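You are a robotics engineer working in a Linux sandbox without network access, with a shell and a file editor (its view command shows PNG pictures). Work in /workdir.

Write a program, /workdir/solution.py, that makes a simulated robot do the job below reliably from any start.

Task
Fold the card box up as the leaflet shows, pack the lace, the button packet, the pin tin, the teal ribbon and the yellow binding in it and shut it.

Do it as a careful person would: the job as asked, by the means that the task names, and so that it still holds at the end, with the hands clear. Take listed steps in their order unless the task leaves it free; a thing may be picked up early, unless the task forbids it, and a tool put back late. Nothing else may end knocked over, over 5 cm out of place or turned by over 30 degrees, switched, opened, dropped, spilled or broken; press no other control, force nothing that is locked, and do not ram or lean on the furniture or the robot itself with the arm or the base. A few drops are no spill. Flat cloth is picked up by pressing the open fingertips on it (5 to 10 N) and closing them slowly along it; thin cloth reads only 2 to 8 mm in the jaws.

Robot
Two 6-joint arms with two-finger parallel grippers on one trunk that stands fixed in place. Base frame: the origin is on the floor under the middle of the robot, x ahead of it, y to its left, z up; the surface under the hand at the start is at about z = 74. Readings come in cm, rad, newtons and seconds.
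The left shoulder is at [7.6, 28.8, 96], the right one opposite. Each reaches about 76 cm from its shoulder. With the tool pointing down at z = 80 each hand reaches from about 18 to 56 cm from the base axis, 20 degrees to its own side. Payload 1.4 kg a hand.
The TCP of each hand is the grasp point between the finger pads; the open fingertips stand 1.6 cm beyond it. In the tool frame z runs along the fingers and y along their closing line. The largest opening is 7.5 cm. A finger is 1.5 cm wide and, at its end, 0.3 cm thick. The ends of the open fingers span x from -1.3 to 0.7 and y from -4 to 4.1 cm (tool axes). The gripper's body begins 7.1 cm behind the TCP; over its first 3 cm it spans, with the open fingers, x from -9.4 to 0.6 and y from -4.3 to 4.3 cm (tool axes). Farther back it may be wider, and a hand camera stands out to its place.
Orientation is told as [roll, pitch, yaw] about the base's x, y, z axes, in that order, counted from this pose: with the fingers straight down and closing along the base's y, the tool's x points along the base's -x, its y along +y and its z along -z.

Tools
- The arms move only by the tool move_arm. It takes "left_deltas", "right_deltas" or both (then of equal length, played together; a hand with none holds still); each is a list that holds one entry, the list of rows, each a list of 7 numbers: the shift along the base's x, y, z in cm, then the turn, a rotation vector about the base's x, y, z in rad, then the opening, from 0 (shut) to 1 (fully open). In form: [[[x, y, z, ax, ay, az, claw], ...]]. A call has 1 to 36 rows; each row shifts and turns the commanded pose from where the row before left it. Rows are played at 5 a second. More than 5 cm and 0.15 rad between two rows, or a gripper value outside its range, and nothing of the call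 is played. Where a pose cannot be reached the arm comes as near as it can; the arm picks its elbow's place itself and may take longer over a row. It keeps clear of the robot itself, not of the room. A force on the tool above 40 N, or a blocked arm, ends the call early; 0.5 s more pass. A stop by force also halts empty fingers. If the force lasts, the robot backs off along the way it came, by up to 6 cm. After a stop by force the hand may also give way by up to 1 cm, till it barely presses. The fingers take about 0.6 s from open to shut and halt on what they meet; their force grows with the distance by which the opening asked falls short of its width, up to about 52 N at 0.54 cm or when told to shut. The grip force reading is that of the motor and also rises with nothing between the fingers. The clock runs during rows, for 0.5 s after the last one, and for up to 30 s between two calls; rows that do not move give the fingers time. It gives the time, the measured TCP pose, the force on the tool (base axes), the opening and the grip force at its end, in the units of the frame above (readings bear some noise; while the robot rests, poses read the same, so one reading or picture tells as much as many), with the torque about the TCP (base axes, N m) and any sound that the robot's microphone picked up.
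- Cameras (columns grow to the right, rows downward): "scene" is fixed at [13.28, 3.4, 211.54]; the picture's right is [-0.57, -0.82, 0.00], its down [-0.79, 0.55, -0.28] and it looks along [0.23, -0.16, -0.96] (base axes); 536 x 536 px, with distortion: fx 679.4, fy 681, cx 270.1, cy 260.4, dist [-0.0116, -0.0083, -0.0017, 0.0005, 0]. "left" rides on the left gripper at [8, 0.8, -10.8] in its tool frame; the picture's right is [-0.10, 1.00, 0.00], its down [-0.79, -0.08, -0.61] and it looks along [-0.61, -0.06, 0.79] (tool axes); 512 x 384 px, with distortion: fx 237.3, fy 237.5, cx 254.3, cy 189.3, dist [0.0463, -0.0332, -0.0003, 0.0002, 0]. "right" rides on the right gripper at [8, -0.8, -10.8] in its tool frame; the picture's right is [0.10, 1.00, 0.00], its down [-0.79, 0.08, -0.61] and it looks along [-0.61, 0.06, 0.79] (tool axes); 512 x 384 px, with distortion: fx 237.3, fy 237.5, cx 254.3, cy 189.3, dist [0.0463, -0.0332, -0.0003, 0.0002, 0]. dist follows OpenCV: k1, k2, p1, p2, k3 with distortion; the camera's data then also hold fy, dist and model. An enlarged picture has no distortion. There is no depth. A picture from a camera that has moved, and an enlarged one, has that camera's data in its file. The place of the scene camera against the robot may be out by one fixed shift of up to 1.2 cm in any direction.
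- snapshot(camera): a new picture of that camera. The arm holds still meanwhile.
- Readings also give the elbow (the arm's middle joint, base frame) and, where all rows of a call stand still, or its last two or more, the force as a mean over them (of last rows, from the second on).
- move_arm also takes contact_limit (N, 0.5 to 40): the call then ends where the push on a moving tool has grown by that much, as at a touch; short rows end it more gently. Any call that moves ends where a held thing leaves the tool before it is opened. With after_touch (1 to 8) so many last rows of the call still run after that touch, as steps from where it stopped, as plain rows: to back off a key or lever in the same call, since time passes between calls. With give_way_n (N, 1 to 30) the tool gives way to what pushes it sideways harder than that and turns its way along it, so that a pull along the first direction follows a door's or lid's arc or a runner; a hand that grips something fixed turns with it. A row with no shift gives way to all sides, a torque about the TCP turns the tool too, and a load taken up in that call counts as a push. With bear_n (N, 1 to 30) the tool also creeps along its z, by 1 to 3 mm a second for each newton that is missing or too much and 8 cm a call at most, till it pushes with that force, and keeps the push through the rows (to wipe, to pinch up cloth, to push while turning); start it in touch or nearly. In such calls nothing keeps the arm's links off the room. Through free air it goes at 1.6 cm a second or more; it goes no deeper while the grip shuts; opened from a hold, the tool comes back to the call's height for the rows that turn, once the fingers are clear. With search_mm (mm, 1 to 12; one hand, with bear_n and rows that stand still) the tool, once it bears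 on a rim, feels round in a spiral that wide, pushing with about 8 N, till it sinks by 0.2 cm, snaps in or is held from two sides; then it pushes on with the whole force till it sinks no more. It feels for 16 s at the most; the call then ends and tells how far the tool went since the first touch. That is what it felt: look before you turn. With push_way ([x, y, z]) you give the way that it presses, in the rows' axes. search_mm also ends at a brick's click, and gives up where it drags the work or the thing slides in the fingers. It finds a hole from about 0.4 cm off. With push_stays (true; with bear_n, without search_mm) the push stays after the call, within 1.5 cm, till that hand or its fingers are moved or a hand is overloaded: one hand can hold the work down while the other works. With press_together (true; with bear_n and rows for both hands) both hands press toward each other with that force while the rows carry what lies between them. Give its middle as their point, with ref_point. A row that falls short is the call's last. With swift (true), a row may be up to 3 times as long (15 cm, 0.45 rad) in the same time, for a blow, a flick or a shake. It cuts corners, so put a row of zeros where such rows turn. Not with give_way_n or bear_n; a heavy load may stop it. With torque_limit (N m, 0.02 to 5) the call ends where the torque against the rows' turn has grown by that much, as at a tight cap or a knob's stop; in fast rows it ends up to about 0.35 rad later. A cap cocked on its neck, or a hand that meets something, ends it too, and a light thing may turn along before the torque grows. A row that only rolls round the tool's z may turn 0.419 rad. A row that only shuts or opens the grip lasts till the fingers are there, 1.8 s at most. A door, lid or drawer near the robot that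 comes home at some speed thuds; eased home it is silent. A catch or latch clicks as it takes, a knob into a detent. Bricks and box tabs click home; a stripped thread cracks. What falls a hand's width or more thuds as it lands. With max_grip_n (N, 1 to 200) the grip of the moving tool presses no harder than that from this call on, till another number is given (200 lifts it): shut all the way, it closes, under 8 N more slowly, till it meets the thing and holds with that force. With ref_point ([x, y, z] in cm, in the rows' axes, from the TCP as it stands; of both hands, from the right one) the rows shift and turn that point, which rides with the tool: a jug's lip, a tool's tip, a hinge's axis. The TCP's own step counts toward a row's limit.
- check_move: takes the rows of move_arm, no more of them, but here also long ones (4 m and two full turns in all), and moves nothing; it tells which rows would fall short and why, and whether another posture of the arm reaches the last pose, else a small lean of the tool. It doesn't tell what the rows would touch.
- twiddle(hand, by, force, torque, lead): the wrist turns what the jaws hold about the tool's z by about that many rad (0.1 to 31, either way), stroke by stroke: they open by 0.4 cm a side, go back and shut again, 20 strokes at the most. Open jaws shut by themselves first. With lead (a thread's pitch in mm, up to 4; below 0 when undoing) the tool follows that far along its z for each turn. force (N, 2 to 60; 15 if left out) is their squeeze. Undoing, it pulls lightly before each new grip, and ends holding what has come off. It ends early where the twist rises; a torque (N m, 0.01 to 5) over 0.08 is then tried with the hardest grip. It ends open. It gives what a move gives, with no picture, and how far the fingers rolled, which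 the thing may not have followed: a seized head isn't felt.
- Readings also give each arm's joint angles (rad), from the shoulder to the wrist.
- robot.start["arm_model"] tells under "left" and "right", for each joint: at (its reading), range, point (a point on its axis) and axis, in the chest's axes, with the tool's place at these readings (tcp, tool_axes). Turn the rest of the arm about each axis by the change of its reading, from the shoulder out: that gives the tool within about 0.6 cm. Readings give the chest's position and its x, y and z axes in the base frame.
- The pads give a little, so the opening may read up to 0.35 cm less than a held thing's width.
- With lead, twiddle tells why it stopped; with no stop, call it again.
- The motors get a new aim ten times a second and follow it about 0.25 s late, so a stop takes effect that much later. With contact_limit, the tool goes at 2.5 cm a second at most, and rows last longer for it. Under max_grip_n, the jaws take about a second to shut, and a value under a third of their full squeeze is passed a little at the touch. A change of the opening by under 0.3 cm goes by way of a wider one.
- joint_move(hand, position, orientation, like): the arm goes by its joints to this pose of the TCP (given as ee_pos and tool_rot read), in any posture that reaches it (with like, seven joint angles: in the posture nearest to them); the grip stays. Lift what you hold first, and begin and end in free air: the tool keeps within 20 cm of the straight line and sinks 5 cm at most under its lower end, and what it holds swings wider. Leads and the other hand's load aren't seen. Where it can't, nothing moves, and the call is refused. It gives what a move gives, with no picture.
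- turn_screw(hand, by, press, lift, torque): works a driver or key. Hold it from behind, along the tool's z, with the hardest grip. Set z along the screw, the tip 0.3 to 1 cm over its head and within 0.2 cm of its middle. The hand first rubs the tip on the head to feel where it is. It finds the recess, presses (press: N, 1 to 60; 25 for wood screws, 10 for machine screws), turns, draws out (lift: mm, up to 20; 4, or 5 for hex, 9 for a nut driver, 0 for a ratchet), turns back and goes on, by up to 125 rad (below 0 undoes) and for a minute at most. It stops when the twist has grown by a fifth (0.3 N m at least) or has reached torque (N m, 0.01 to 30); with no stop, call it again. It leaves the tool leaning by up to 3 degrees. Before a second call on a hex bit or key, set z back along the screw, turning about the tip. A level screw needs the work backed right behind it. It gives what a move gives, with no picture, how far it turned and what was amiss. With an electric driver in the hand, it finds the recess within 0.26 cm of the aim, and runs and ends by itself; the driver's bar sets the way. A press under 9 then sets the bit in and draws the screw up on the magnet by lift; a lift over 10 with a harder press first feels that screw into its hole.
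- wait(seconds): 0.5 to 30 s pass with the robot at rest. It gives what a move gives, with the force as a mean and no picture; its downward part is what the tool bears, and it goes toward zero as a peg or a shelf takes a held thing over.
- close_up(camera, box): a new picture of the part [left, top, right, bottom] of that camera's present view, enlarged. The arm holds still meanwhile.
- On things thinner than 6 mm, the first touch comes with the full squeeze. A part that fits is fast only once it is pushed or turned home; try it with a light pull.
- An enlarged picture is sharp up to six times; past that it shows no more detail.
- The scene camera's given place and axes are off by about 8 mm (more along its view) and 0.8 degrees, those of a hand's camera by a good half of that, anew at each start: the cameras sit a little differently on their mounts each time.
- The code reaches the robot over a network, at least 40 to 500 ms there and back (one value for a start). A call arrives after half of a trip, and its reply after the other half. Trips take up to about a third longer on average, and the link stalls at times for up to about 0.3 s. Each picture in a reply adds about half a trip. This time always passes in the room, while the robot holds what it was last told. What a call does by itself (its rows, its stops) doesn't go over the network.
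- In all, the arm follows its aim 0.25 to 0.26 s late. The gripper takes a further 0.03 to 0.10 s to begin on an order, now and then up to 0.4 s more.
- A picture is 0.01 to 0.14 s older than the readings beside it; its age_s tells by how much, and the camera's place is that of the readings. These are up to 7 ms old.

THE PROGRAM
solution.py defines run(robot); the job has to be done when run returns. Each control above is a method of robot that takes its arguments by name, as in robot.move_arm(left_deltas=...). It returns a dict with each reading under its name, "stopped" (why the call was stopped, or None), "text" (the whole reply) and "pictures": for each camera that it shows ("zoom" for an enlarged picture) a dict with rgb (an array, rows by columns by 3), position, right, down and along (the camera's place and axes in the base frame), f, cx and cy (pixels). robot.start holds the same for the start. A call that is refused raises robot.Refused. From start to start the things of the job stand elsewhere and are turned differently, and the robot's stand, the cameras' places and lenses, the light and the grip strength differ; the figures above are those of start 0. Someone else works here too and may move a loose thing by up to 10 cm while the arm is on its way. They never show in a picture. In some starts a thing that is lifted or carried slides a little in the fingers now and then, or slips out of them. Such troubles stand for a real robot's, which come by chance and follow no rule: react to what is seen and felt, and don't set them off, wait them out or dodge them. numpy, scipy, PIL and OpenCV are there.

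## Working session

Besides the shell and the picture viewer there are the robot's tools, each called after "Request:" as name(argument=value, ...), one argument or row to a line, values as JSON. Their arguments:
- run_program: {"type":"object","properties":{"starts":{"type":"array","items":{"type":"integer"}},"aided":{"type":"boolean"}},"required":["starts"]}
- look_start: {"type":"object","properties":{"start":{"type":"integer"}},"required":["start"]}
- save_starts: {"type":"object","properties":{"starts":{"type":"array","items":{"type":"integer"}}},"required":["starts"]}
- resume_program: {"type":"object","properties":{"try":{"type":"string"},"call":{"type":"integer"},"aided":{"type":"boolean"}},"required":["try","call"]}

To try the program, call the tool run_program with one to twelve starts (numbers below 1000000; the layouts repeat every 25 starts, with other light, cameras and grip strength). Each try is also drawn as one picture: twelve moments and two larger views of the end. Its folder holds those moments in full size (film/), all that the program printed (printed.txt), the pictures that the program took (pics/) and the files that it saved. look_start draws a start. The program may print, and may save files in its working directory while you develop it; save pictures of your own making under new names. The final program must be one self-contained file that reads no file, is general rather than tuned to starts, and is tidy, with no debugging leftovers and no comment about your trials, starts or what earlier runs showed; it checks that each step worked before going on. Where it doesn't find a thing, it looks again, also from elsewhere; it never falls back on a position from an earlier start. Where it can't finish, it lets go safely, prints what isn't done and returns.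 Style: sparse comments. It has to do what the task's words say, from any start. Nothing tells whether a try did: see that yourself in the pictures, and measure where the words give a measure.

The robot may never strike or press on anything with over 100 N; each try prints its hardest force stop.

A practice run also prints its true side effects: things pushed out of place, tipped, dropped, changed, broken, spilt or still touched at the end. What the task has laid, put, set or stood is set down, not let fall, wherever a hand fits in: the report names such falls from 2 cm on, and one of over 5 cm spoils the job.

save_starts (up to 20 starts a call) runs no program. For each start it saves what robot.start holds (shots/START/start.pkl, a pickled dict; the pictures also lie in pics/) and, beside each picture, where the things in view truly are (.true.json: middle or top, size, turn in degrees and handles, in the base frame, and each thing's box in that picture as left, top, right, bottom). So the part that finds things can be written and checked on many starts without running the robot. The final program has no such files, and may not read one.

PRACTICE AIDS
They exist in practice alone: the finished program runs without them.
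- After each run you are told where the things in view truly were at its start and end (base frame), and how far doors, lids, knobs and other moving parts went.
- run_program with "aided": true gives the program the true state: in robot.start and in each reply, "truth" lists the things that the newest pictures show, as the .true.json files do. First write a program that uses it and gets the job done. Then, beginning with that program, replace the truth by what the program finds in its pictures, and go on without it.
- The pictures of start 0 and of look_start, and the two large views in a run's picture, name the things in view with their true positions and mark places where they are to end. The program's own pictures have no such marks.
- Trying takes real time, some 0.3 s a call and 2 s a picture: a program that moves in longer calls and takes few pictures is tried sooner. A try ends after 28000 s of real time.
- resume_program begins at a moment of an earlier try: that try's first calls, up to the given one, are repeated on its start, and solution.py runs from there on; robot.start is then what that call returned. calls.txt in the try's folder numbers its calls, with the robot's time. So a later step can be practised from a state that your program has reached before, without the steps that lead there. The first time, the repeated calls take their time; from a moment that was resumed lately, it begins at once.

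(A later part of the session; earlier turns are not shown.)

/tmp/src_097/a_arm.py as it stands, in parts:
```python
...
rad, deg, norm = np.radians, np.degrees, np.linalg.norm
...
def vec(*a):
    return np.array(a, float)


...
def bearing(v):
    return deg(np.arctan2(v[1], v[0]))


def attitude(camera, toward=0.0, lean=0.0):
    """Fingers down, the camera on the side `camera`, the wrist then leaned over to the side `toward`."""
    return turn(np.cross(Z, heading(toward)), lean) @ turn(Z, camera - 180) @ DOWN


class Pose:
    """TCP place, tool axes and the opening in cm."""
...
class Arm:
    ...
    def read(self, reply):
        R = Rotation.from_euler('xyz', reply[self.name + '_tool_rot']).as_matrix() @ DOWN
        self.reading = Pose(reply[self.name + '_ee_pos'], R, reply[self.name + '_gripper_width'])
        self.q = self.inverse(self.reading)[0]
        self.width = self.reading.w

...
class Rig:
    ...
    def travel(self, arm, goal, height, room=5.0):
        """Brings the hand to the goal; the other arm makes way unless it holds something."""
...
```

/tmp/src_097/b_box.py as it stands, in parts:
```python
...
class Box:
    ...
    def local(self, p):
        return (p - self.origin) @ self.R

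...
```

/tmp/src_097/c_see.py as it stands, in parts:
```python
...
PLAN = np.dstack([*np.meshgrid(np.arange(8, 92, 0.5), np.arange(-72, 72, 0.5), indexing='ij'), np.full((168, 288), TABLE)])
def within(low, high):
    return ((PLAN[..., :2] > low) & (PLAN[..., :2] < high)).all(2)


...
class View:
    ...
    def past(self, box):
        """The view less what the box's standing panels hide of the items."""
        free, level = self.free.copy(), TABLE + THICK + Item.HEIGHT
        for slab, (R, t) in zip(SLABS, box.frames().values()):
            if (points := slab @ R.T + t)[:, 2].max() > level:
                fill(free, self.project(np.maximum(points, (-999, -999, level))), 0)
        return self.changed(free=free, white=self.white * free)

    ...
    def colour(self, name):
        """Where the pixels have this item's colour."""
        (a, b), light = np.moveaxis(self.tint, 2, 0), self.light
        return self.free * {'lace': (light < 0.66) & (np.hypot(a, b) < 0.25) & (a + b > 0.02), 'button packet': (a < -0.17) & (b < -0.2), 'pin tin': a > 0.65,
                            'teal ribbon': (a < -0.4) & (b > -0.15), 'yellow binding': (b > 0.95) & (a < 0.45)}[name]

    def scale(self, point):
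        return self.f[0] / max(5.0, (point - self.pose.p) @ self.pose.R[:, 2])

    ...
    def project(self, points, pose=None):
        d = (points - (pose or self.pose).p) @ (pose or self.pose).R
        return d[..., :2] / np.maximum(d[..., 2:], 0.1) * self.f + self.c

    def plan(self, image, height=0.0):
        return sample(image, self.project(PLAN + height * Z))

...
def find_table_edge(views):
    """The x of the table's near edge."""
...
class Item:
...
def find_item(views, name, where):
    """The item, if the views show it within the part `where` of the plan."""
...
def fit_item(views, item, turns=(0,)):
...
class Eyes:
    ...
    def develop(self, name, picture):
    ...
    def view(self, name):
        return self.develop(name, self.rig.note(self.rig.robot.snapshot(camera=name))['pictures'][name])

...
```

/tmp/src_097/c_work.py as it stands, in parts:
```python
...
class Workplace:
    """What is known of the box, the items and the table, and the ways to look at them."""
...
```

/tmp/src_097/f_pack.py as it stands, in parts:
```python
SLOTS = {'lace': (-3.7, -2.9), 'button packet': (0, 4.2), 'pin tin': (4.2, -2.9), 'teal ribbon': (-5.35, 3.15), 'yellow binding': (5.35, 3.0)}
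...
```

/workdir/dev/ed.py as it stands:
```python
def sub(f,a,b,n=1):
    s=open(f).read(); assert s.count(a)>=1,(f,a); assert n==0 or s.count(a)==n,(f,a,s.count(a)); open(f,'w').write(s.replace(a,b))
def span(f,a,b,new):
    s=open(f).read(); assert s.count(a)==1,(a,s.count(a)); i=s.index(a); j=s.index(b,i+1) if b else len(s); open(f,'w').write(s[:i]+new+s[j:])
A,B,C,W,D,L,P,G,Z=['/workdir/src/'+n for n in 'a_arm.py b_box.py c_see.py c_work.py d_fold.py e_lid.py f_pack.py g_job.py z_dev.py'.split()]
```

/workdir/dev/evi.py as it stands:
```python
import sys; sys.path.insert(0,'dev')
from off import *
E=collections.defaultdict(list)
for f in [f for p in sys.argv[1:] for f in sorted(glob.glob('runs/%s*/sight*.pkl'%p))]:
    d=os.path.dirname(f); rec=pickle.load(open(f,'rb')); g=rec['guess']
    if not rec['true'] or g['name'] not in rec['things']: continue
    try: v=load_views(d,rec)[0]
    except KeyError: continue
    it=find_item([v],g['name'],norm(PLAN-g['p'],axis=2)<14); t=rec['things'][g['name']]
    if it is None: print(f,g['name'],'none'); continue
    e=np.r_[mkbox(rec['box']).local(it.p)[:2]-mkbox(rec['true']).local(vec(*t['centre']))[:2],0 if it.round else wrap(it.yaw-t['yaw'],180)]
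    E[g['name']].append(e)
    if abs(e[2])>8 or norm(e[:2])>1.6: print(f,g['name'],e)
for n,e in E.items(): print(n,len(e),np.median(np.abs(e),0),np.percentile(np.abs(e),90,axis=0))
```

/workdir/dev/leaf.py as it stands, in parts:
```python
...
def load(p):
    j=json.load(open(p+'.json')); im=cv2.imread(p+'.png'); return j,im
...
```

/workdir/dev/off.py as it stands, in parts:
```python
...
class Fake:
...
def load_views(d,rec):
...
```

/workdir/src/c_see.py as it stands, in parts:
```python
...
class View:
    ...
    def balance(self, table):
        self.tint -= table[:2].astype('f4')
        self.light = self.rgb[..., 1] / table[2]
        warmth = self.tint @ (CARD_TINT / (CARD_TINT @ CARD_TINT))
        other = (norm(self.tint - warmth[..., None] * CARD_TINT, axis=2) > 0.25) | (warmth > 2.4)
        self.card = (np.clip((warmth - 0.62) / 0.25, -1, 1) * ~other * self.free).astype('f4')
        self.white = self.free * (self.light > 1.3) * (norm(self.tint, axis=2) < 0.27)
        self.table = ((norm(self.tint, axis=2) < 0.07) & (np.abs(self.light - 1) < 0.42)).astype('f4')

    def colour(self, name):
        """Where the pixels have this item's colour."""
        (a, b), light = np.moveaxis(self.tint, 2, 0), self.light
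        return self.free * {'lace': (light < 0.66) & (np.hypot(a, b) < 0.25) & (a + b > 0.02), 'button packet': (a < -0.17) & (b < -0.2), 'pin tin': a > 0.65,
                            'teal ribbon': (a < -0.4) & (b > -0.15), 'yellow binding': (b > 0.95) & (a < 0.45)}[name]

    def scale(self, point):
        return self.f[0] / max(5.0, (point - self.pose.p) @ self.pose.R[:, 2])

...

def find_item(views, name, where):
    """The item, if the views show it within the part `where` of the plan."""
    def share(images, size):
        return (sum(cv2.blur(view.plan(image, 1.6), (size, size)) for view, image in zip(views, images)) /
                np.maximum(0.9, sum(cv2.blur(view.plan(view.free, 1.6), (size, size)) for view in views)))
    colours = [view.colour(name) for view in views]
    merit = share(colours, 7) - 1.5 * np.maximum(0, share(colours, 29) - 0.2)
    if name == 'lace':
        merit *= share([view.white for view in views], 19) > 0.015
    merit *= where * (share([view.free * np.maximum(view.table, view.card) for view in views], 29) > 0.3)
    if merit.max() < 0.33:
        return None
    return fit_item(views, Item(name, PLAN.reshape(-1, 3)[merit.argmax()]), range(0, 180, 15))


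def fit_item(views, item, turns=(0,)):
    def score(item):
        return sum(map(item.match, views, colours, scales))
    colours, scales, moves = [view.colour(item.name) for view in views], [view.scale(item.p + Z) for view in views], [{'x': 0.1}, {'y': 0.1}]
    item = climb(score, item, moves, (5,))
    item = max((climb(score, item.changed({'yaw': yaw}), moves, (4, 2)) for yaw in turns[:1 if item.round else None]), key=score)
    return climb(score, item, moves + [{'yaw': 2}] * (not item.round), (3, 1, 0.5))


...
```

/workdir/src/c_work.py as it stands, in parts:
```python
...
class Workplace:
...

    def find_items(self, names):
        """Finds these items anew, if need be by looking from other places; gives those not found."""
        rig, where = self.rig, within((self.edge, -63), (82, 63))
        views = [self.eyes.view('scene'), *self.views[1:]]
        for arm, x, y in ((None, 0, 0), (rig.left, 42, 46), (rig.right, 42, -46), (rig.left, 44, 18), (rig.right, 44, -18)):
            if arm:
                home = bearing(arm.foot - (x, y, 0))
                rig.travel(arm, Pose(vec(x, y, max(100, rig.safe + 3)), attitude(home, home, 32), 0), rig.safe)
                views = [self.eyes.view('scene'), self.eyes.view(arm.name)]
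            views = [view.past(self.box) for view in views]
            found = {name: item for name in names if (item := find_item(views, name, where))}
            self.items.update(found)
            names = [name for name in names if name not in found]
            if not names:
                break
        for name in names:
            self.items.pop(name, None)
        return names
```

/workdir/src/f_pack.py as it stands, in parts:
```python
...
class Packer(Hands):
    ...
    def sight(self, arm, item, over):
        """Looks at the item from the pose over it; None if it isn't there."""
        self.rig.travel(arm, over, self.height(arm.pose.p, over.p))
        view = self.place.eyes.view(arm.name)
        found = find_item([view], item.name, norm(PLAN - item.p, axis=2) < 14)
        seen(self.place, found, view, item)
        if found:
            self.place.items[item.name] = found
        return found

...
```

```bash
cd /workdir; cat > dev/evc.py <<'E'
import sys; sys.path.insert(0,'dev')
from off import *
def merits(views,name,where):
    def share(images, size):
        return (sum(cv2.blur(view.plan(image, 1.6), (size, size)) for view, image in zip(views, images)) /
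                np.maximum(0.9, sum(cv2.blur(view.plan(view.free, 1.6), (size, size)) for view in views)))
    colours = [view.colour(name) for view in views]
    merit = share(colours, 7) - 1.5 * np.maximum(0, share(colours, 29) - 0.2)
    if name == 'lace':
        merit *= share([view.white for view in views], 19) > 0.015
    return merit * where * (share([view.free * np.maximum(view.table, view.card) for view in views], 29) > 0.3), share([views[0].free],9)
if len(sys.argv)>1: exec(open(sys.argv[1]).read())
for gain in (1.0,1.25,0.8):
  T=collections.defaultdict(list); F=collections.defaultdict(list)
  for s in sorted(map(int,os.listdir('shots'))):
    place=Workplace(Fake(s)); pic=dict(place.eyes.overview); place.eyes.develop('scene',pic)
    pic['rgb']=np.clip(pic['rgb']*gain,0,255).astype('u1'); v=place.eyes.develop('scene',pic)
    tr=json.load(open('shots/%d/pics/000_scene.true.json'%s)); tr=tr if isinstance(tr,list) else tr.get('things',tr)
    tr={t['name']:t for t in tr}
    edge=find_table_edge([v])
    for n in SLOTS:
        m,free=merits([v],n,within((edge,-63),(82,63)))
        if n in tr:
            near=norm(PLAN[...,:2]-tr[n]['centre'][:2],axis=2)<3.5
            if free[near].min()>0.9: T[n].append((round(float(m[near].max()),2),s))
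            F[n].append((round(float(m[norm(PLAN[...,:2]-tr[n]['centre'][:2],axis=2)>6].max()),2),s))
  print('gain',gain)
  for n in SLOTS: print('  ',n,len(T[n]),'true low',sorted(T[n])[:5],'false high',sorted(F[n])[-4:])
E
python3 dev/evc.py
```

```text
gain 1.0
   lace 38 true low [(0.76, 38), (0.85, 13), (0.91, 67), (0.98, 30), (0.99, 42)] false high [(0.49, 25), (0.53, 7), (0.97, 13), (1.0, 40)]
   button packet 35 true low [(0.53, 12), (0.63, 13), (0.64, 25), (0.64, 35), (0.64, 58)] false high [(0.3, 3), (0.35, 25), (0.41, 40), (0.91, 13)]
   pin tin 38 true low [(0.11, 13), (0.75, 16), (0.84, 60), (0.85, 2), (0.85, 10)] false high [(0.46, 16), (0.54, 3), (0.95, 13), (0.97, 19)]
   teal ribbon 33 true low [(0.72, 56), (0.73, 16), (0.87, 36), (0.87, 59), (0.88, 11)] false high [(0.24, 63), (0.47, 16), (0.56, 56), (0.69, 19)]
   yellow binding 35 true low [(0.26, 19), (0.6, 30), (0.72, 16), (0.75, 10), (0.75, 56)] false high [(0.43, 56), (0.45, 40), (0.62, 19), (0.7, 13)]
gain 1.25
   lace 38 true low [(0.0, 38), (0.2, 67), (0.22, 42), (0.25, 1), (0.29, 30)] false high [(0.5, 19), (0.56, 35), (0.65, 36), (0.79, 13)]
   button packet 35 true low [(0.0, 32), (0.24, 38), (0.53, 12), (0.6, 35), (0.61, 8)] false high [(0.29, 68), (0.35, 25), (0.4, 40), (0.92, 13)]
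   pin tin 38 true low [(0.11, 13), (0.73, 16), (0.81, 2), (0.81, 8), (0.81, 39)] false high [(0.46, 16), (0.47, 3), (0.93, 19), (0.94, 13)]
   teal ribbon 33 true low [(0.7, 56), (0.71, 16), (0.84, 39), (0.86, 59), (0.87, 63)] false high [(0.23, 63), (0.47, 16), (0.56, 56), (0.69, 19)]
   yellow binding 35 true low [(0.28, 19), (0.56, 10), (0.65, 30), (0.67, 16), (0.76, 56)] false high [(0.43, 56), (0.46, 40), (0.63, 19), (0.7, 13)]
gain 0.8
   lace 38 true low [(0.0, 0), (0.0, 8), (0.0, 63), (0.88, 13), (0.99, 42)] false high [(0.69, 42), (0.73, 16), (0.92, 40), (0.96, 13)]
   button packet 35 true low [(0.53, 12), (0.63, 13), (0.63, 58), (0.63, 64), (0.64, 25)] false high [(0.3, 3), (0.35, 25), (0.41, 40), (0.91, 13)]
   pin tin 38 true low [(0.1, 13), (0.75, 16), (0.84, 54), (0.84, 60), (0.85, 2)] false high [(0.46, 16), (0.53, 3), (0.95, 13), (0.97, 19)]
   teal ribbon 33 true low [(0.7, 56), (0.73, 16), (0.87, 36), (0.87, 39), (0.87, 59)] false high [(0.24, 63), (0.47, 16), (0.56, 56), (0.67, 19)]
   yellow binding 35 true low [(0.26, 19), (0.55, 30), (0.69, 16), (0.71, 10), (0.75, 56)] false high [(0.43, 56), (0.45, 40), (0.62, 19), (0.7, 13)]
```

```bash
cd /workdir; cat > /tmp/y.py <<'E'
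import sys; sys.path.insert(0,'dev')
from off import *
exec(open('dev/evc.py').read().split("if len(sys.argv)>1")[0].split("from off import *")[1])
ims=[]
for s in (40,25,7,36):
    place=Workplace(Fake(s)); v=place.eyes.develop('scene',place.eyes.overview)
    tr={t['name']:t for t in json.load(open('shots/%d/pics/000_scene.true.json'%s))} if isinstance(json.load(open('shots/%d/pics/000_scene.true.json'%s)),list) else {t['name']:t for t in json.load(open('shots/%d/pics/000_scene.true.json'%s))['things']}
    edge=find_table_edge([v]); m,_=merits([v],'lace',within((edge,-63),(82,63))); m=m*(norm(PLAN[...,:2]-tr['lace']['centre'][:2],axis=2)>6)
    p=PLAN.reshape(-1,3)[m.argmax()]; print(s,p,m.max(),edge)
    img=np.clip(v.rgb*(0.6+0.4*v.free[...,None]),0,255).astype('u1')[...,::-1].copy()
    cv2.circle(img,tuple(map(int,v.project(p[None])[0])),20,(0,0,255),1); ims.append(img)
cv2.imwrite('/tmp/a.png',np.vstack([np.hstack(ims[:2]),np.hstack(ims[2:])]))
E
python3 /tmp/y.py; ls runs/097_start8/sight*|wc -l; cat dev/vs.py
```

```text
40 [ 67.5 -34.5  74. ] 0.9959185 31.0
25 [45. 27. 74.] 0.49288505 25.0
7 [ 27.  -32.5  74. ] 0.5333227 22.0
36 [29.  24.5 74. ] 0.38696417 21.0
15
import sys; sys.path.insert(0,'dev')
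from off import *
out=[]
for a in sys.argv[1:]:
    run,k=a.split(':'); d=glob.glob('runs/%s*'%run)[0]; rec=pickle.load(open('%s/sight%s.pkl'%(d,k),'rb')); v=load_views(d,rec)[0]
    g=rec['guess']; it=find_item([v],g['name'],norm(PLAN-g['p'],axis=2)<14); t=rec['things'][g['name']]
    img=np.clip(v.rgb,0,255).astype('u1')[...,::-1].copy(); m=np.dstack([v.colour(g['name'])*255,v.white*255,v.free*60]).astype('u1')
    c=np.round(v.project(it.p+Z if it else g['p'])).astype(int); M=np.float32([[2.5,0,160-2.5*c[0]],[0,2.5,120-2.5*c[1]]])
    ims=[cv2.warpAffine(x,M,(320,240)) for x in (img,m)]
    if it:
        for x in ims: cv2.polylines(x,[np.round((v.project(it.points(heights=[1.8]))-c)*2.5+(160,120)).astype('i4')],True,(255,0,255),1,cv2.LINE_AA)
        print(a,it.p[:2]-t['centre'][:2],wrap(it.yaw-t['yaw'],180),v.pose.p-it.p)
    out.append(np.vstack(ims))
while len(out)%5: out.append(out[0]*0)
cv2.imwrite('/tmp/a.png',np.vstack([np.hstack(out[i:i+5]) for i in range(0,len(out),5)]))
```

View /tmp/a.png

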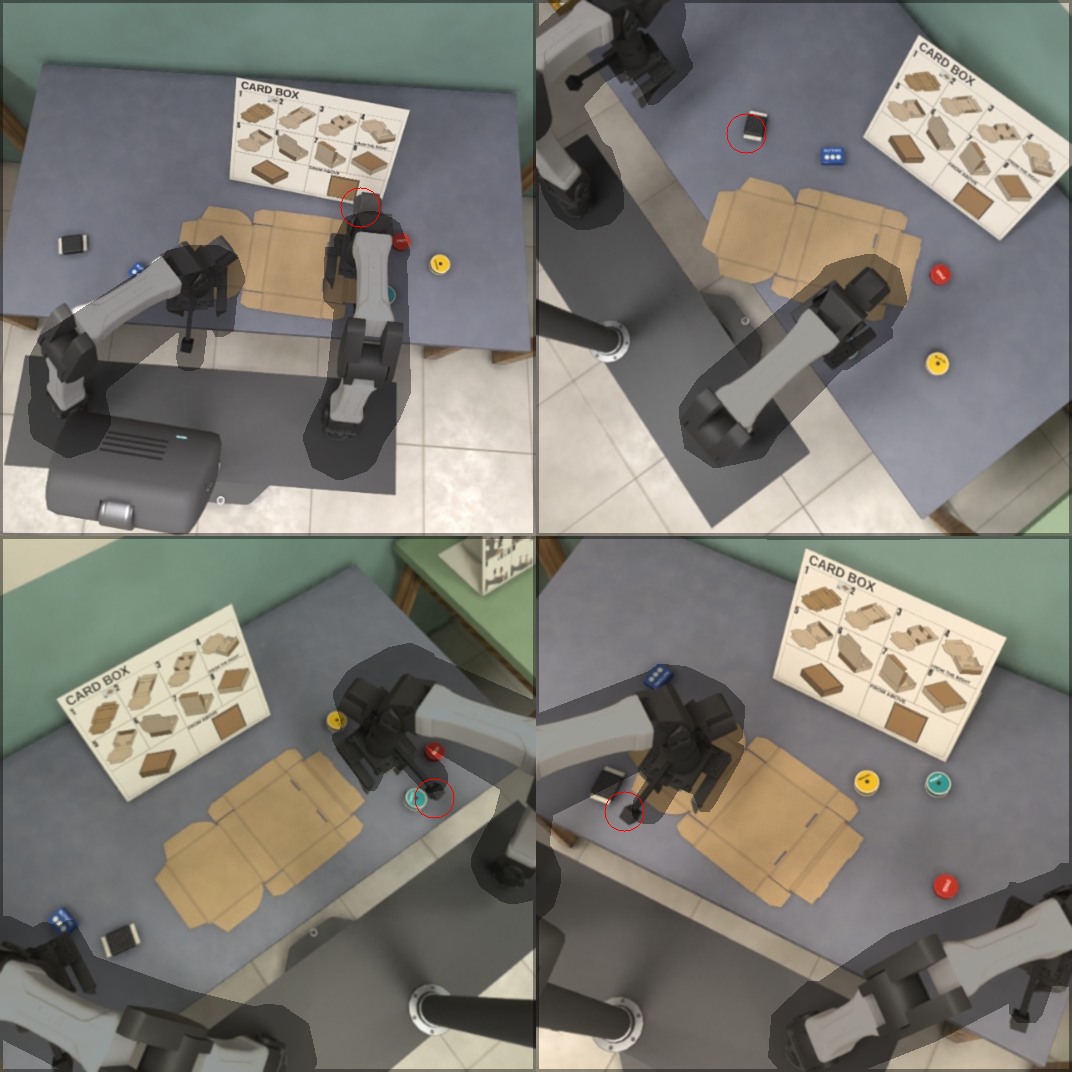

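```bash
cd /workdir; cat > /tmp/y.py <<'E'
import sys; sys.path.insert(0,'dev')
from off import *
d='runs/097_start8'; ims=[]
for k in (13,14):
    rec=pickle.load(open('%s/sight%d.pkl'%(d,k),'rb')); v=load_views(d,rec)[0]; print(k,rec['guess'],rec['item'],v.path)
    img=np.clip(v.rgb*(0.6+0.4*v.free[...,None]),0,255).astype('u1')[...,::-1].copy()
    for p,c in ((rec['guess']['p'],(255,0,0)),(rec['item']['p'],(0,0,255))): cv2.circle(img,tuple(map(int,v.project(p[None])[0])),20,c,2)
    ims.append(np.pad(img,((0,536-384),(0,24),(0,0))))
n=int(v.path.split('/')[-1].split('_')[0])
print(sorted([f for f in os.listdir(d+'/pics') if f.endswith('png') and n-22<int(f.split('_')[0])<=n]))
fs=sorted([f for f in os.listdir(d+'/pics') if f.endswith('scene.png') and n-22<int(f.split('_')[0])<=n])
ims.append(cv2.imread(d+'/pics/'+fs[-1]))
cv2.imwrite('/tmp/a.png',np.hstack(ims))
E
python3 /tmp/y.py
```

```text
13 {'name': 'lace', 'p': array([44.5, 13.3, 74. ]), 'yaw': 76.0, 'size': (7.4, 5.0), 'round': False} {'name': 'lace', 'p': array([29. , 16.1, 74. ]), 'yaw': 106.0, 'size': (7.4, 5.0), 'round': False} runs/097_start8/pics/1006_left.png
14 {'name': 'lace', 'p': array([29. , 16.1, 74. ]), 'yaw': 106.0, 'size': (7.4, 5.0), 'round': False} {'name': 'lace', 'p': array([18.15,  4.4 , 74.  ]), 'yaw': 81.0, 'size': (7.4, 5.0), 'round': False} runs/097_start8/pics/1009_right.png
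['1000_scene.png', '1001_left.png', '1003_scene.png', '1004_right.png', '1006_left.png', '1009_right.png', '989_zoom.png', '990_left.png', '991_right.png', '992_scene.png', '994_scene.png', '995_left.png', '997_scene.png', '998_right.png']
```

View /tmp/a.png

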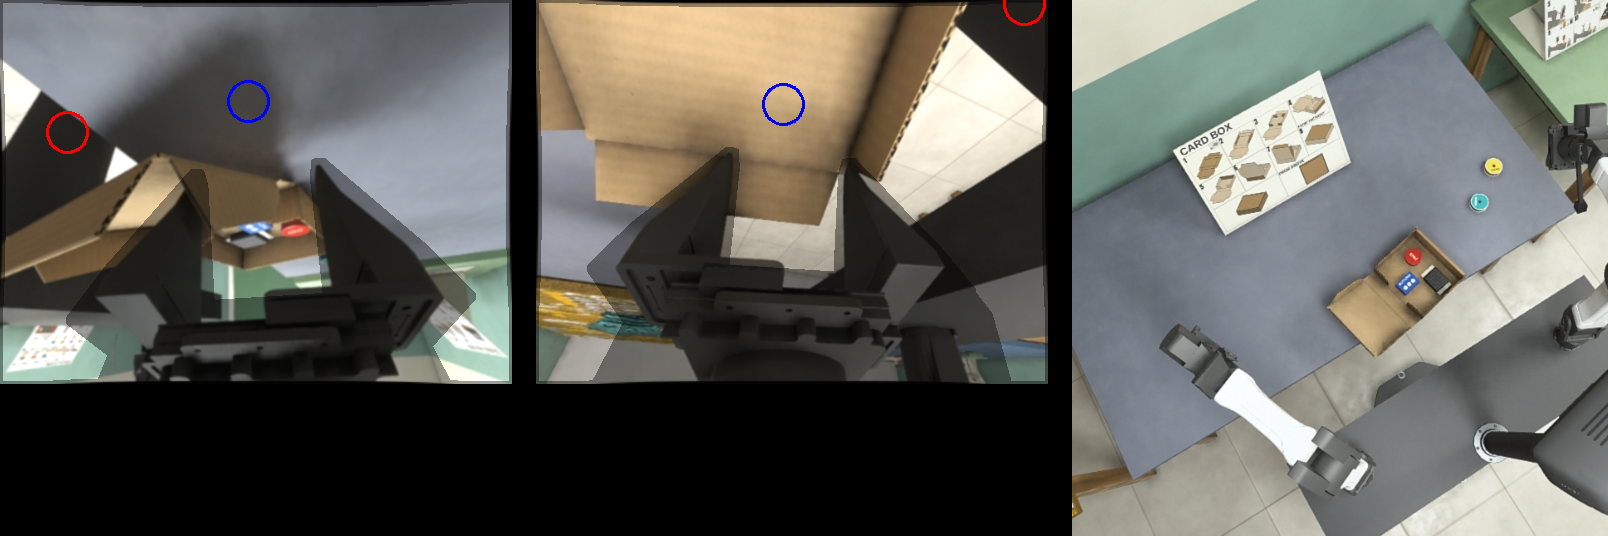

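```bash
cd /workdir; python3 dev/evi.py 097 2>&1 | tail -12; python3 - <<'E'
import sys; sys.path.insert(0,'dev')
from ed import *
sub(C,'''        self.white = self.free * (self.light > 1.3) * (norm(self.tint, axis=2) < 0.27)
''','''        grey = (self.free * (norm(self.tint, axis=2) < 0.07) * (np.abs(self.light - 1.05) < 0.5)).astype('f4')
        self.shade = self.light * (cv2.blur(grey, (121, 121)) + 0.03) / (cv2.blur(grey * self.light, (121, 121)) + 0.03)
        self.white = self.free * (self.shade > 1.25) * (norm(self.tint, axis=2) < 0.27)
''')
span(C,"        (a, b), light = np.moveaxis","    def scale(",'''        a, b = np.moveaxis(self.tint, 2, 0)
        return self.free * {'lace': (self.shade < 0.66) & (np.hypot(a, b) < 0.25) & (a + b > 0.02), 'button packet': (a < -0.17) & (b < -0.2), 'pin tin': a > 0.65,
                            'teal ribbon': (a < -0.4) & (b > -0.15), 'yellow binding': (b > np.clip(0.38 + 2 * a, 0.55, 0.95)) & (np.abs(a - 0.2) < 0.25)}[name]

''')
span(C,"def find_item(views, name, where):","def fit_item(",'''def find_item(views, name, where, tray):
    """The item, if the views show it within the part `where` of the plan; what lies in the tray counts first."""
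    def share(images, size):
        return (sum(cv2.blur(view.plan(image, 1.6), (size, size)) for view, image in zip(views, images)) /
                np.maximum(0.9, sum(cv2.blur(view.plan(view.free, 1.6), (size, size)) for view in views)))
    colours = [view.colour(name) for view in views]
    merit = share(colours, 7) - 1.5 * np.maximum(0, share(colours, 29) - 0.2) * ~tray
    likely = where & (share([view.free * np.maximum(view.table, view.card) for view in views], 29) > 0.3)
    if name == 'lace':
        likely &= share([view.white for view in views], 19) > 0.015
    for view in views:
        likely &= cv2.blur(view.plan(view.table * view.free, 1.6), (13, 13)) < 0.92
    merit *= np.maximum(likely, 1.3 * tray)
    if merit.max() < 0.33:
        return None
    return fit_item(views, Item(name, PLAN.reshape(-1, 3)[merit.argmax()]), range(0, 180, 15))


''')
span(W,"    def find_items(self, names):",None,'''    def find(self, views, name, near=True):
        tray = (np.abs(self.box.local(PLAN)[..., :2]) < (7.5, 6.5)).all(2) & (self.tabs >= 2)
        return find_item(views, name, near & within((self.edge, -63), (82, 63)), near & tray)

    def find_items(self, names):
        """Finds these items anew, if need be by looking from other places."""
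        rig, views = self.rig, [self.eyes.view('scene'), *self.views[1:]]
        for arm, x, y in ((None, 0, 0), (rig.left, 42, 46), (rig.right, 42, -46), (rig.left, 44, 18), (rig.right, 44, -18)):
            if arm:
                home = bearing(arm.foot - (x, y, 0))
                rig.travel(arm, Pose(vec(x, y, max(100, rig.safe + 3)), attitude(home, home, 32), 0), rig.safe)
                views = [self.eyes.view('scene'), self.eyes.view(arm.name)]
            views = [view.past(self.box) for view in views]
            found = {name: item for name in names if (item := self.find(views, name))}
            self.items.update(found)
            names = [name for name in names if name not in found]
            if not names:
                break
        for name in names:
            self.items.pop(name, None)
''')
sub(P,"found = find_item([view], item.name, norm(PLAN - item.p, axis=2) < 14)","found = self.place.find([view], item.name, norm(PLAN - item.p, axis=2) < 14)")
E
sed -i "s/norm(PLAN-g\['p'\],axis=2)<14)/norm(PLAN-g['p'],axis=2)<14,PLAN[...,0]<0)/" dev/evi.py dev/vs.py
grep -n "def local" -A3 src/b_box.py; python3 dev/evi.py 097 2>&1 | tail -12; python3 dev/evc.py
```

```text
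runs/097_start14/sight11.pkl lace none
runs/097_start8/sight13.pkl lace [  0.65  29.54 -85.  ]
runs/097_start8/sight14.pkl lace [-12.49  20.37  70.  ]
runs/097_start9/sight2.pkl lace none
button packet 22 [0.27 0.21 1.  ] [0.58 0.42 2.9 ]
teal ribbon 12 [0.4  0.31 0.  ] [0.95 0.51 0.  ]
yellow binding 11 [0.47 0.32 0.  ] [0.7  0.54 0.  ]
lace 19 [0.4  0.31 2.  ] [ 1.41  4.71 17.2 ]
pin tin 14 [0.64 0.22 0.  ] [1.07 0.57 0.  ]
78:    def local(self, p):
79-        return (p - self.origin) @ self.R
80-
81-    def frames(self):
runs/097_start14/sight11.pkl lace none
runs/097_start8/sight13.pkl lace [  0.65  29.54 -85.  ]
runs/097_start8/sight14.pkl lace [-12.49  20.37  70.  ]
runs/097_start9/sight2.pkl lace none
button packet 22 [0.27 0.21 1.  ] [0.58 0.42 2.9 ]
teal ribbon 12 [0.41 0.33 0.  ] [0.62 0.51 0.  ]
yellow binding 11 [0.14 0.28 0.  ] [0.65 0.49 0.  ]
lace 19 [0.4  0.32 1.  ] [ 1.41  4.71 18.  ]
pin tin 14 [0.64 0.22 0.  ] [1.07 0.57 0.  ]
gain 1.0
   lace 38 true low [(0.85, 13), (0.99, 42), (0.99, 50), (1.0, 0), (1.0, 1)] false high [(0.49, 19), (0.54, 7), (0.68, 40), (0.97, 13)]
   button packet 35 true low [(0.53, 12), (0.63, 13), (0.64, 25), (0.64, 35), (0.64, 58)] false high [(0.3, 3), (0.35, 25), (0.41, 40), (0.91, 13)]
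   pin tin 38 true low [(0.11, 13), (0.75, 16), (0.84, 60), (0.85, 2), (0.85, 10)] false high [(0.46, 16), (0.54, 3), (0.95, 13), (0.97, 19)]
   teal ribbon 33 true low [(0.72, 56), (0.73, 16), (0.87, 36), (0.87, 59), (0.88, 11)] false high [(0.24, 63), (0.47, 16), (0.56, 56), (0.69, 19)]
   yellow binding 35 true low [(0.42, 19), (0.8, 16), (0.88, 40), (0.88, 56), (0.93, 69)] false high [(0.5, 40), (0.53, 56), (0.84, 19), (0.92, 13)]
gain 1.25
   lace 38 true low [(0.0, 38), (0.85, 13), (0.97, 67), (0.99, 42), (0.99, 50)] false high [(0.49, 19), (0.53, 7), (0.6, 40), (0.96, 13)]
   button packet 35 true low [(0.0, 32), (0.24, 38), (0.53, 12), (0.6, 35), (0.61, 8)] false high [(0.29, 68), (0.35, 25), (0.4, 40), (0.92, 13)]
   pin tin 38 true low [(0.11, 13), (0.73, 16), (0.81, 2), (0.81, 8), (0.81, 39)] false high [(0.46, 16), (0.47, 3), (0.93, 19), (0.94, 13)]
   teal ribbon 33 true low [(0.7, 56), (0.71, 16), (0.84, 39), (0.86, 59), (0.87, 63)] false high [(0.23, 63), (0.47, 16), (0.56, 56), (0.69, 19)]
   yellow binding 35 true low [(0.19, 16), (0.29, 39), (0.45, 19), (0.85, 54), (0.91, 40)] false high [(0.54, 40), (0.56, 56), (0.9, 19), (0.95, 13)]
gain 0.8
   lace 38 true low [(0.85, 13), (0.99, 42), (0.99, 50), (1.0, 0), (1.0, 1)] false high [(0.49, 25), (0.55, 7), (0.76, 40), (0.96, 13)]
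   button packet 35 true low [(0.53, 12), (0.63, 13), (0.63, 58), (0.63, 64), (0.64, 25)] false high [(0.3, 3), (0.35, 25), (0.41, 40), (0.91, 13)]
   pin tin 38 true low [(0.1, 13), (0.75, 16), (0.84, 54), (0.84, 60), (0.85, 2)] false high [(0.46, 16), (0.53, 3), (0.95, 13), (0.97, 19)]
   teal ribbon 33 true low [(0.7, 56), (0.73, 16), (0.87, 36), (0.87, 39), (0.87, 59)] false high [(0.24, 63), (0.47, 16), (0.56, 56), (0.67, 19)]
   yellow binding 35 true low [(0.42, 19), (0.79, 16), (0.88, 40), (0.88, 56), (0.92, 69)] false high [(0.5, 40), (0.53, 56), (0.82, 19), (0.92, 13)]
```

```bash
cd /workdir; sed -i 's/(np.abs(a - 0.2) < 0.25)}/(np.abs(a - 0.15) < 0.3)}/' src/c_see.py; cat > /tmp/y.py <<'E'
import sys; sys.path.insert(0,'dev')
from off import *
ims=[]
for d,k in (('runs/097_start14',11),('runs/097_start9',2)):
    rec=pickle.load(open('%s/sight%d.pkl'%(d,k),'rb')); v=load_views(d,rec)[0]; print(k,rec['guess'],rec['things']['lace']['centre'],v.path)
    img=np.clip(v.rgb*(0.6+0.4*v.free[...,None]),0,255).astype('u1')[...,::-1].copy()
    for p,c in ((rec['guess']['p'],(255,0,0)),): cv2.circle(img,tuple(map(int,v.project(p[None])[0])),20,c,2)
    ims.append(np.vstack([img,np.dstack([v.colour('lace')*255,v.white*255,v.table*100]).astype('u1')]))
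cv2.imwrite('/tmp/a.png',np.hstack(ims))
E
python3 /tmp/y.py;  sed -n '/== fold_flap/,$p' runs/097_start14/log.txt | grep -v "^low\|^pin\|^pair" | cut -c1-190 | head -90
```

```text
11 {'name': 'lace', 'p': array([34.5 ,  1.45, 74.  ]), 'yaw': 64.0, 'size': (7.4, 5.0), 'round': False} [35.4, -11.8, 75.2] runs/097_start14/pics/999_right.png
2 {'name': 'lace', 'p': array([ 24.5, -26.7,  74. ]), 'yaw': 52.0, 'size': (7.4, 5.0), 'round': False} [40.2, 32.6, 74.9] runs/097_start9/pics/107_right.png
== fold_flap flap | call 571 t1109 cpu80 (39.0 -8.1 13) nW89? fW89? nF90 fF90 nB95? fB89? F90 I179 B31? nw84 fw84 fl55
   seen lace [ 0.28 -0.75] -1
  picked lace 4.94 of 5.0, level -0.22
  over slot: box [ 0.29 -0.63  0.15] 0.6 slip 0.78 shift [ 0.24 -0.67  0.  ]
put l tip [-5.45 -3.36  1.6 ] F [ 2.36 -2.58 -7.52] w4.95 lag0.12 2.3 (41.0 -8.7 17) nW90 fW89 nF90? fF90? nB95 fB89 F90 I179 B31 nw84 fw84? fl55?
put l tip [-4.95 -2.97  1.61] F [ 1.59 -2.51 -5.26] w4.95 lag0.13 1.6 (40.8 -8.6 16) nW90 fW89 nF90? fF90? nB95 fB89 F90 I179 B31 nw84 fw84? fl55?
put l tip [-5.91 -3.26  1.82] F [ 1.39 -2.32 -6.56] w4.97 lag0.12 2.0 (40.7 -8.8 16) nW90 fW89 nF90? fF90? nB95 fB89 F90 I179 B31 nw84 fw84? fl55?
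put l tip [-5.28 -2.25  1.75] F [ 1.96 -2.62 -5.96] w4.97 lag0.12 1.7 (40.5 -8.7 15) nW90 fW89 nF90? fF90? nB95 fB89 F90 I179 B31 nw84 fw84? fl55?
put l tip [-5.37 -3.83  1.78] F [ 1.67 -2.67 -5.66] w4.97 lag0.14 1.7 (40.5 -8.6 15) nW90 fW89 nF90? fF90? nB95 fB89 F90 I179 B31 nw84 fw84? fl55?
put l tip [-5.25 -3.06  1.72] F [ 1.64 -2.39 -5.5 ] w4.97 lag0.12 1.6 (40.5 -8.6 15) nW90 fW89 nF90? fF90? nB95 fB89 F90 I179 B31 nw84 fw84? fl55?
   look18 mis 0.03 off [-0.12 -0.55] -0.6 nw+6
== pack lace | call 636 t1193 cpu82 (40.4 -8.5 15) nW90 fW89 nF90? fF90? nB95? fB89? F90 I179 B31? L-1 nw84 fw84 fl55
   seen button packet [-0.09 -0.43] 0
  picked button packet 3.93 of 4.0, level -0.31
put l tip [23.66 35.55 -0.3 ] F [ 0.76 -1.33 -1.65] w3.93 lag0.03 0.9 (40.4 -8.5 15) nW90 fW89 nF90? fF90? nB95 fB89 F90 I179 B31? L-1 nw84? fw84 fl55
   look19 mis 0.03 off [-0.12 -0.7 ] -0.6 nw+6
== pack button packet | call 666 t1232 cpu83 (40.4 -8.5 15) nW90 fW89 nF90? fF90? nB95? fB89? F90 I179 B31 L-1 nw84 fw84 fl55
   seen button packet [-0.09 -0.46] 3
  picked button packet 5.51 of 5.5, level -0.25
  over slot: box [ 0.08 -0.41  0.09] 0.0 slip 0.28 shift [ 0.08 -0.41  0.  ]
put l tip [-0.61  2.9   0.45] F [ 1.05 -1.24 -3.11] w5.50 lag0.10 1.0 (40.4 -8.5 15) nW90 fW89 nF90? fF90? nB96 fB89 F90 I179 B31 L-1 nw84 fw84? fl55?
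   look20 mis 0.03 off [-0.15 -0.6 ] -0.7 nw+6
== pack button packet | call 699 t1279 cpu85 (40.4 -8.4 15) nW90 fW89 nF90? fF90? nB96? fB89? F90 I179 B31 L-1 nw84 fw84 fl55
   seen pin tin [ 0.25 -0.28] 
  picked pin tin 4.63 of 4.8, level 0.02
  over slot: box [0.03 0.07 0.03] 0.2 slip 0.04 shift [0.04 0.09 0.  ]
put r tip [ 3.71 -3.53  0.32] F [ 0.85  0.3  -2.88] w4.63 lag0.02 0.7 (40.4 -8.4 15) nW90 fW89 nF90? fF90? nB96 fB89 F90 I179 B31 L-1? nw84? fw84? fl55
   look21 mis 0.03 off [-0.05 -0.9 ] -0.4 nw+6
== pack pin tin | call 729 t1319 cpu86 (40.4 -8.4 15) nW90 fW89 nF90? fF90? nB96? fB89? F90 I179 B31? L-1 nw84 fw84 fl55
   seen teal ribbon [-0.45  0.09] 
  picked teal ribbon 4.91 of 5.0, level -0.05
  over slot: box [0.06 0.24 0.  ] -0.2 slip 0.32 shift [0.07 0.26 0.  ]
put r tip [-5.98  2.59  1.91] F [  2.72   1.64 -12.22] w4.91 lag0.05 1.8 (40.4 -8.4 15) nW90 fW89 nF90? fF90? nB96 fB89 F90 I179 B31 L-1? nw84? fw84? fl55
put r tip [-5.1   2.63  1.95] F [  2.67   1.54 -11.85] w4.91 lag0.05 1.8 (40.4 -8.4 15) nW90 fW89 nF90? fF90? nB96 fB89 F90 I179 B31 L-1? nw84? fw84? fl55
put r tip [-6.53  2.54  1.92] F [  2.59   1.96 -12.61] w4.91 lag0.05 1.8 (40.4 -8.4 15) nW90 fW89 nF90? fF90? nB96 fB89 F90 I179 B31 L-1? nw84? fw84? fl55
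put r tip [-5.99  3.23  0.24] F [ 0.47  0.36 -3.23] w4.91 lag0.01 0.6 (40.3 -8.3 14) nW90 fW89 nF90? fF90? nB86 fB89 F90 I179 B30 L-1? nw84? fw84? fl55
   look22 mis 0.03 off [-0.1 -0.8] -0.7 nw+6
== pack teal ribbon | call 777 t1378 cpu88 (40.1 -8.1 13) nW90 fW89? nF90? fF90? nB86? fB89? F90 I179 B30 L-1 nw84 fw84 fl55
   seen yellow binding [-0.1  -0.23] 
   seen yellow binding [ 0.23 -0.35] 
  picked yellow binding 4.88 of 5.0, level 0.01
  over slot: box [0.05 0.24 0.  ] -0.3 slip -0.42 shift [0.07 0.22 0.  ]
put r tip [4.71 2.39 0.36] F [ 0.59  0.14 -2.51] w4.88 lag0.03 0.7 (40.1 -8.1 13) nW90 fW89 nF90? fF90? nB86 fB89 F90 I179 B30 L-1? nw84? fw84? fl55
   look23 mis 0.03 off [-0.12 -0.9 ] -0.8 nw+6
== pack yellow binding | call 808 t1422 cpu90 (40.1 -8.1 13) nW90 fW89 nF90? fF90? nB86? fB89? F90 I179 B30? L-1 nw84 fw84 fl55
shut -1 -10 1 20
pushed l tip [-0.29  3.22  9.13] F [-0.14 -8.3  -8.33] w7.21 lag0.10 2.2 (40.2 -8.7 13) B91 L41 nw84 fw84 fl55?
  . r tip [-0.88 -8.92 11.81] F [-0.2   2.83 -2.5 ] w5.23 lag0.05 1.7 (40.3 -9.0 13) B78 L50 nw83 fw84? fl114
  . r tip [-0.83 -6.46  9.91] F [-1.25  2.57  0.52] w4.48 lag0.04 1.6 (40.3 -9.0 13) B78 L50 nw83 fw84? fl130
  . r tip [-0.64 -4.99  9.68] F [-0.93  1.67  0.37] w3.72 lag0.03 1.1 (40.1 -9.1 12) B83 L43 nw83 fw84? fl134
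  . r tip [-0.67 -4.45  9.48] F [-0.78  1.02  0.89] w3.33 lag0.02 0.8 (40.1 -9.1 12) B84 L41 nw83 fw84? fl125
  . r tip [-0.63 -4.99  8.56] F [-0.42  0.79  0.09] w3.59 lag0.01 0.5 (40.1 -9.1 12) B85 L39 nw83 fw84? fl112
  . r tip [-0.6  -5.16  7.11] F [-0.81 -0.82  1.29] w3.32 lag0.01 0.2 (40.0 -9.2 12) B86 L39 nw83 fw84? fl81
  . r tip [-0.44 -5.79  6.16] F [-0.67 -0.53  0.79] w3.42 lag0.01 0.2 (40.0 -9.2 12) B86 L39 nw83 fw84? fl76
  . r tip [-0.38 -6.17  5.33] F [-1.13 -1.16  2.42] w3.42 lag0.02 0.4 (40.0 -9.2 12) B86 L39 nw83 fw84? fl76
  . r tip [-0.37 -7.47  4.71] F [-1.3  -1.34  2.86] w3.41 lag0.02 0.5 (40.2 -10.4 13) B81 L38 nw83 fw84? fl76?
  . r tip [-0.54 -7.19  5.01] F [-1.36 -0.42  3.79] w3.42 lag0.02 0.6 (40.2 -10.4 13) B81 L38 nw83 fw84? fl76?
off r tip [-0.97 -6.26  8.79] F [-1.48 -0.84  3.45] w3.42 lag0.02 0.5 (40.2 -10.4 13) B81 L37 nw83 fw84? fl76
flush r tip [-0.28 -1.91  5.28] F [-0.24  0.97 -0.67] w0.01 lag0.01 0.6 (41.0 -11.0 16) B72 L39 nw83? fw84? fl102?
flush r tip [-0.34 -1.89  5.1 ] F [-0.15  0.93 -0.78] w0.01 lag0.01 0.6 (41.0 -11.0 16) B73 L38 nw83? fw84? fl102?
flush r tip [-0.34 -1.89  5.1 ] F [-0.15  0.93 -0.78] w0.01 lag0.01 0.6 (41.0 -11.0 16) B73 L38 nw83? fw84? fl102?
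   look24 mis 0.01 off [-0.13 -0.95] -0.6 
== shut lid | call 841 t1484 cpu93 (41.2 -11.8 17) nW90? fW89? nF90? fF90? nB91? fB89 F90 I179 B46 L26 nw83 fw84 fl77
took r tip [-9.71 -2.81  4.  ] F [-0.48  0.53  2.23] w0.27 lag0.01 0.3 (41.3 -11.8 17) nW90 fW89? nF90? fF90? nB91 fB89? F90 I179 B46 L26 nw83? fw84 fl77
   look25 mis 0.05 off [-0.15 -0.85] -0.8 
== move box | call 856 t1508 cpu94 (39.3 -8.1 12) nW90 fW89? nF90? fF90? nB91? fB89? F90 I179 B46 L26 nw83 fw84 fl77
   seen lace [1.39 0.32] -2
   look26 mis 0.05 off [-0.15 -0.85] -0.8 
== pack lace | call 869 t1525 cpu96 (39.3 -8.1 12) nW90 fW89? nF90? fF90? nB91? fB89? F90 I179 B46 L26 nw83 fw84 fl77
   seen lace [1.5  0.35] 1
  picked lace 4.98 of 5.0, level 0.41
  over slot: box [-0.08  0.08  0.06] -0.2 slip -0.05 shift [-0.09  0.09  0.  ]
put r tip [-3.18 -3.17  0.62] F [ 1.59  0.33 -6.48] w4.94 lag0.03 0.9 (39.2 -8.2 12) nW92 fW89 nF90? fF90? nB91 fB89 F90 I179 B45 L26? nw83? fw84? fl77
   look27 mis 0.06 off [-0.1 -0.6] -0.7 
== pack lace | call 898 t1561 cpu97 (39.2 -8.2 12) nW92 fW89 nF90? fF90? nB91? fB89? F90 I179 B45? L25 nw83 fw84 fl77
shut -1 -10 1 20
pushed l tip [-0.32  3.74  8.94] F [-0.2  -9.03 -8.49] w7.20 lag0.09 2.0 (39.4 -8.8 12) B87 L44 nw83 fw84 fl77?
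  . r tip [-0.84 -9.24 12.65] F [ 0.91  2.81 -6.65] w5.14 lag0.05 2.3 (39.4 -8.6 13) B86 L46 nw82 fw84 fl116
  . r tip [-0.71 -7.2  10.52] F [ 0.24  4.46 -5.06] w4.46 lag0.04 2.4 (39.4 -8.6 13) B85 L46 nw82 fw84? fl130
  . r tip [-0.57 -5.41  9.98] F [-1.09  2.2  -0.52] w3.77 lag0.04 1.4 (39.4 -8.6 13) B85 L45 nw82 fw84? fl141
  . r tip [-0.71 -4.65  9.61] F [-1.42  0.98  0.75] w3.18 lag0.03 1.1 (39.4 -8.6 13) B86 L43 nw82 fw84? fl138
  . r tip [-1.19 -5.26  8.42] F [-0.55  0.92  0.13] w3.20 lag0.02 0.6 (39.3 -8.6 13) B87 L42 nw82 fw84? fl121
  . r tip [-1.28 -5.5   6.95] F [-0.76 -0.45  1.45] w3.48 lag0.01 0.3 (39.3 -8.7 13) B89 L39 nw82 fw84? fl101
  . r tip [-1.06 -5.91  5.99] F [-0.91 -0.97  1.7 ] w3.35 lag0.01 0.3 (39.3 -8.7 13) B90 L37 nw82 fw84? fl80
  . r tip [-0.94 -6.27  5.36] F [-1.08 -1.22  2.72] w3.35 lag0.01 0.4 (39.3 -8.8 13) B89 L37 nw82? fw84? fl80
  . r tip [-0.96 -7.56  4.67] F [-1.4  -1.39  3.49] w3.36 lag0.02 0.5 (39.5 -10.0 14) B84 L37 nw82? fw84? fl80
  . r tip [-1.19 -6.93  5.03] F [-1.28 -0.67  4.2 ] w3.44 lag0.02 0.6 (39.6 -10.2 14) B82 L37 nw82? fw84? fl80
off r tip [-1.75 -6.05  8.71] F [-1.44 -0.84  3.9 ] w3.44 lag0.02 0.6 (39.6 -10.2 14) B81 L36 nw82 fw84? fl80
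flush r tip [-1.01 -1.39  4.95] F [-0.61  0.52  1.09] w0.00 lag0.01 0.4 (40.6 -11.0 19) B73 L36 nw82? fw84? fl113?
flush r tip [-1.01 -1.39  4.95] F [-0.61  0.52  1.09] w0.00 lag0.01 0.4 (40.6 -11.0 19) B73 L36 nw82? fw84? fl113?
```

View /tmp/a.png

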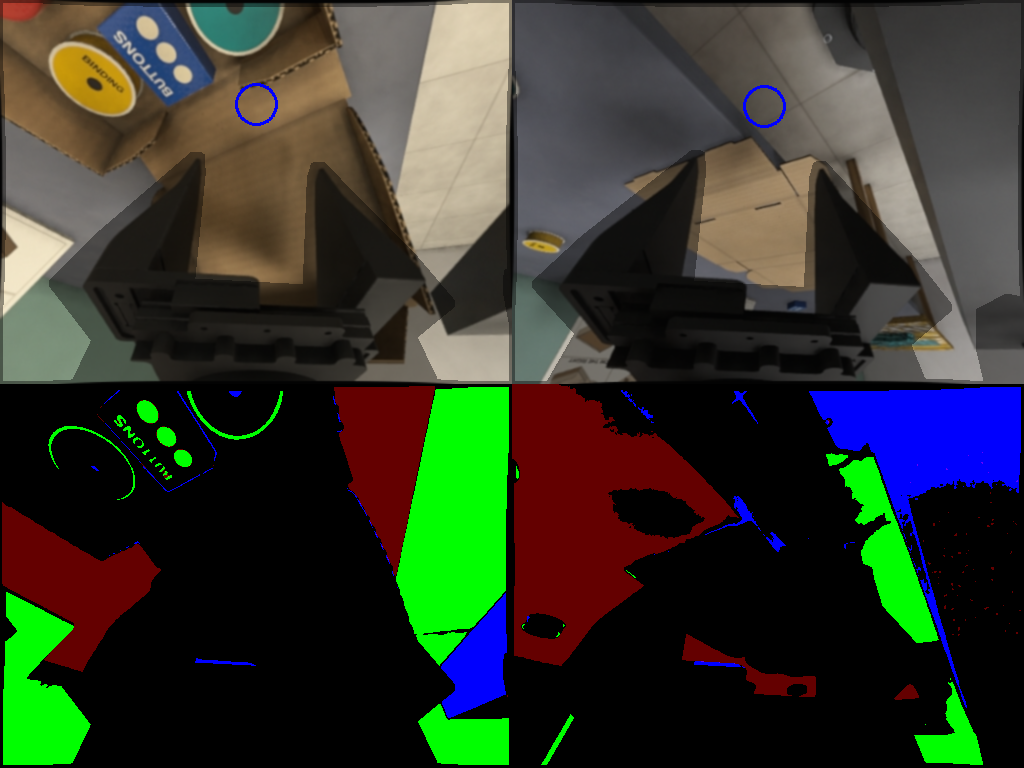

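```bash
cd /workdir; sed -i 's/near & within((self.edge, -63), (82, 63))/near \& within((self.edge + 1.5, -63), (82, 63))/' src/c_work.py; ls runs/097_start14/film | head -20; sed -n '585,612p' runs/097_start14/calls.txt | cut -c1-200; python3 - <<'E'
import cv2,glob,numpy as np,pickle
d='runs/097_start14/'
fs=sorted(glob.glob(d+'pics/*.png'),key=lambda f:int(f.split('/')[-1].split('_')[0]))
print([f.split('/')[-1] for f in fs if 600<int(f.split('/')[-1].split('_')[0])<700])
E
```

```text
00_0s.png
01_65s.png
02_201s.png
03_311s.png
04_488s.png
05_751s.png
06_1110s.png
07_1196s.png
08_1320s.png
09_1509s.png
10_1748s.png
11_1828s.png
585 1128.1 s move_arm
586 1129.2 s move_arm
587 1133.5 s move_arm
588 1141.1 s move_arm
589 1141.3 s snapshot
590 1142.5 s move_arm
591 1143.5 s move_arm
592 1144.4 s move_arm
593 1145.2 s move_arm
594 1146.3 s move_arm
595 1147.5 s move_arm
596 1148.6 s move_arm
597 1149.6 s move_arm
598 1150.9 s move_arm
599 1151.7 s move_arm
600 1152.6 s move_arm
601 1153.4 s move_arm
602 1154.5 s move_arm
603 1155.7 s move_arm
604 1157.0 s move_arm
605 1157.8 s move_arm
606 1158.7 s move_arm
607 1159.5 s move_arm
608 1160.6 s move_arm
609 1161.8 s move_arm
610 1162.9 s move_arm
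611 1164.3 s move_arm
612 1165.2 s move_arm
['618_zoom.png', '619_left.png', '620_right.png', '621_scene.png', '623_scene.png', '624_left.png', '626_left.png', '638_left.png', '684_zoom.png', '685_left.png', '686_right.png', '687_scene.png', '688_scene.png', '690_left.png']
```

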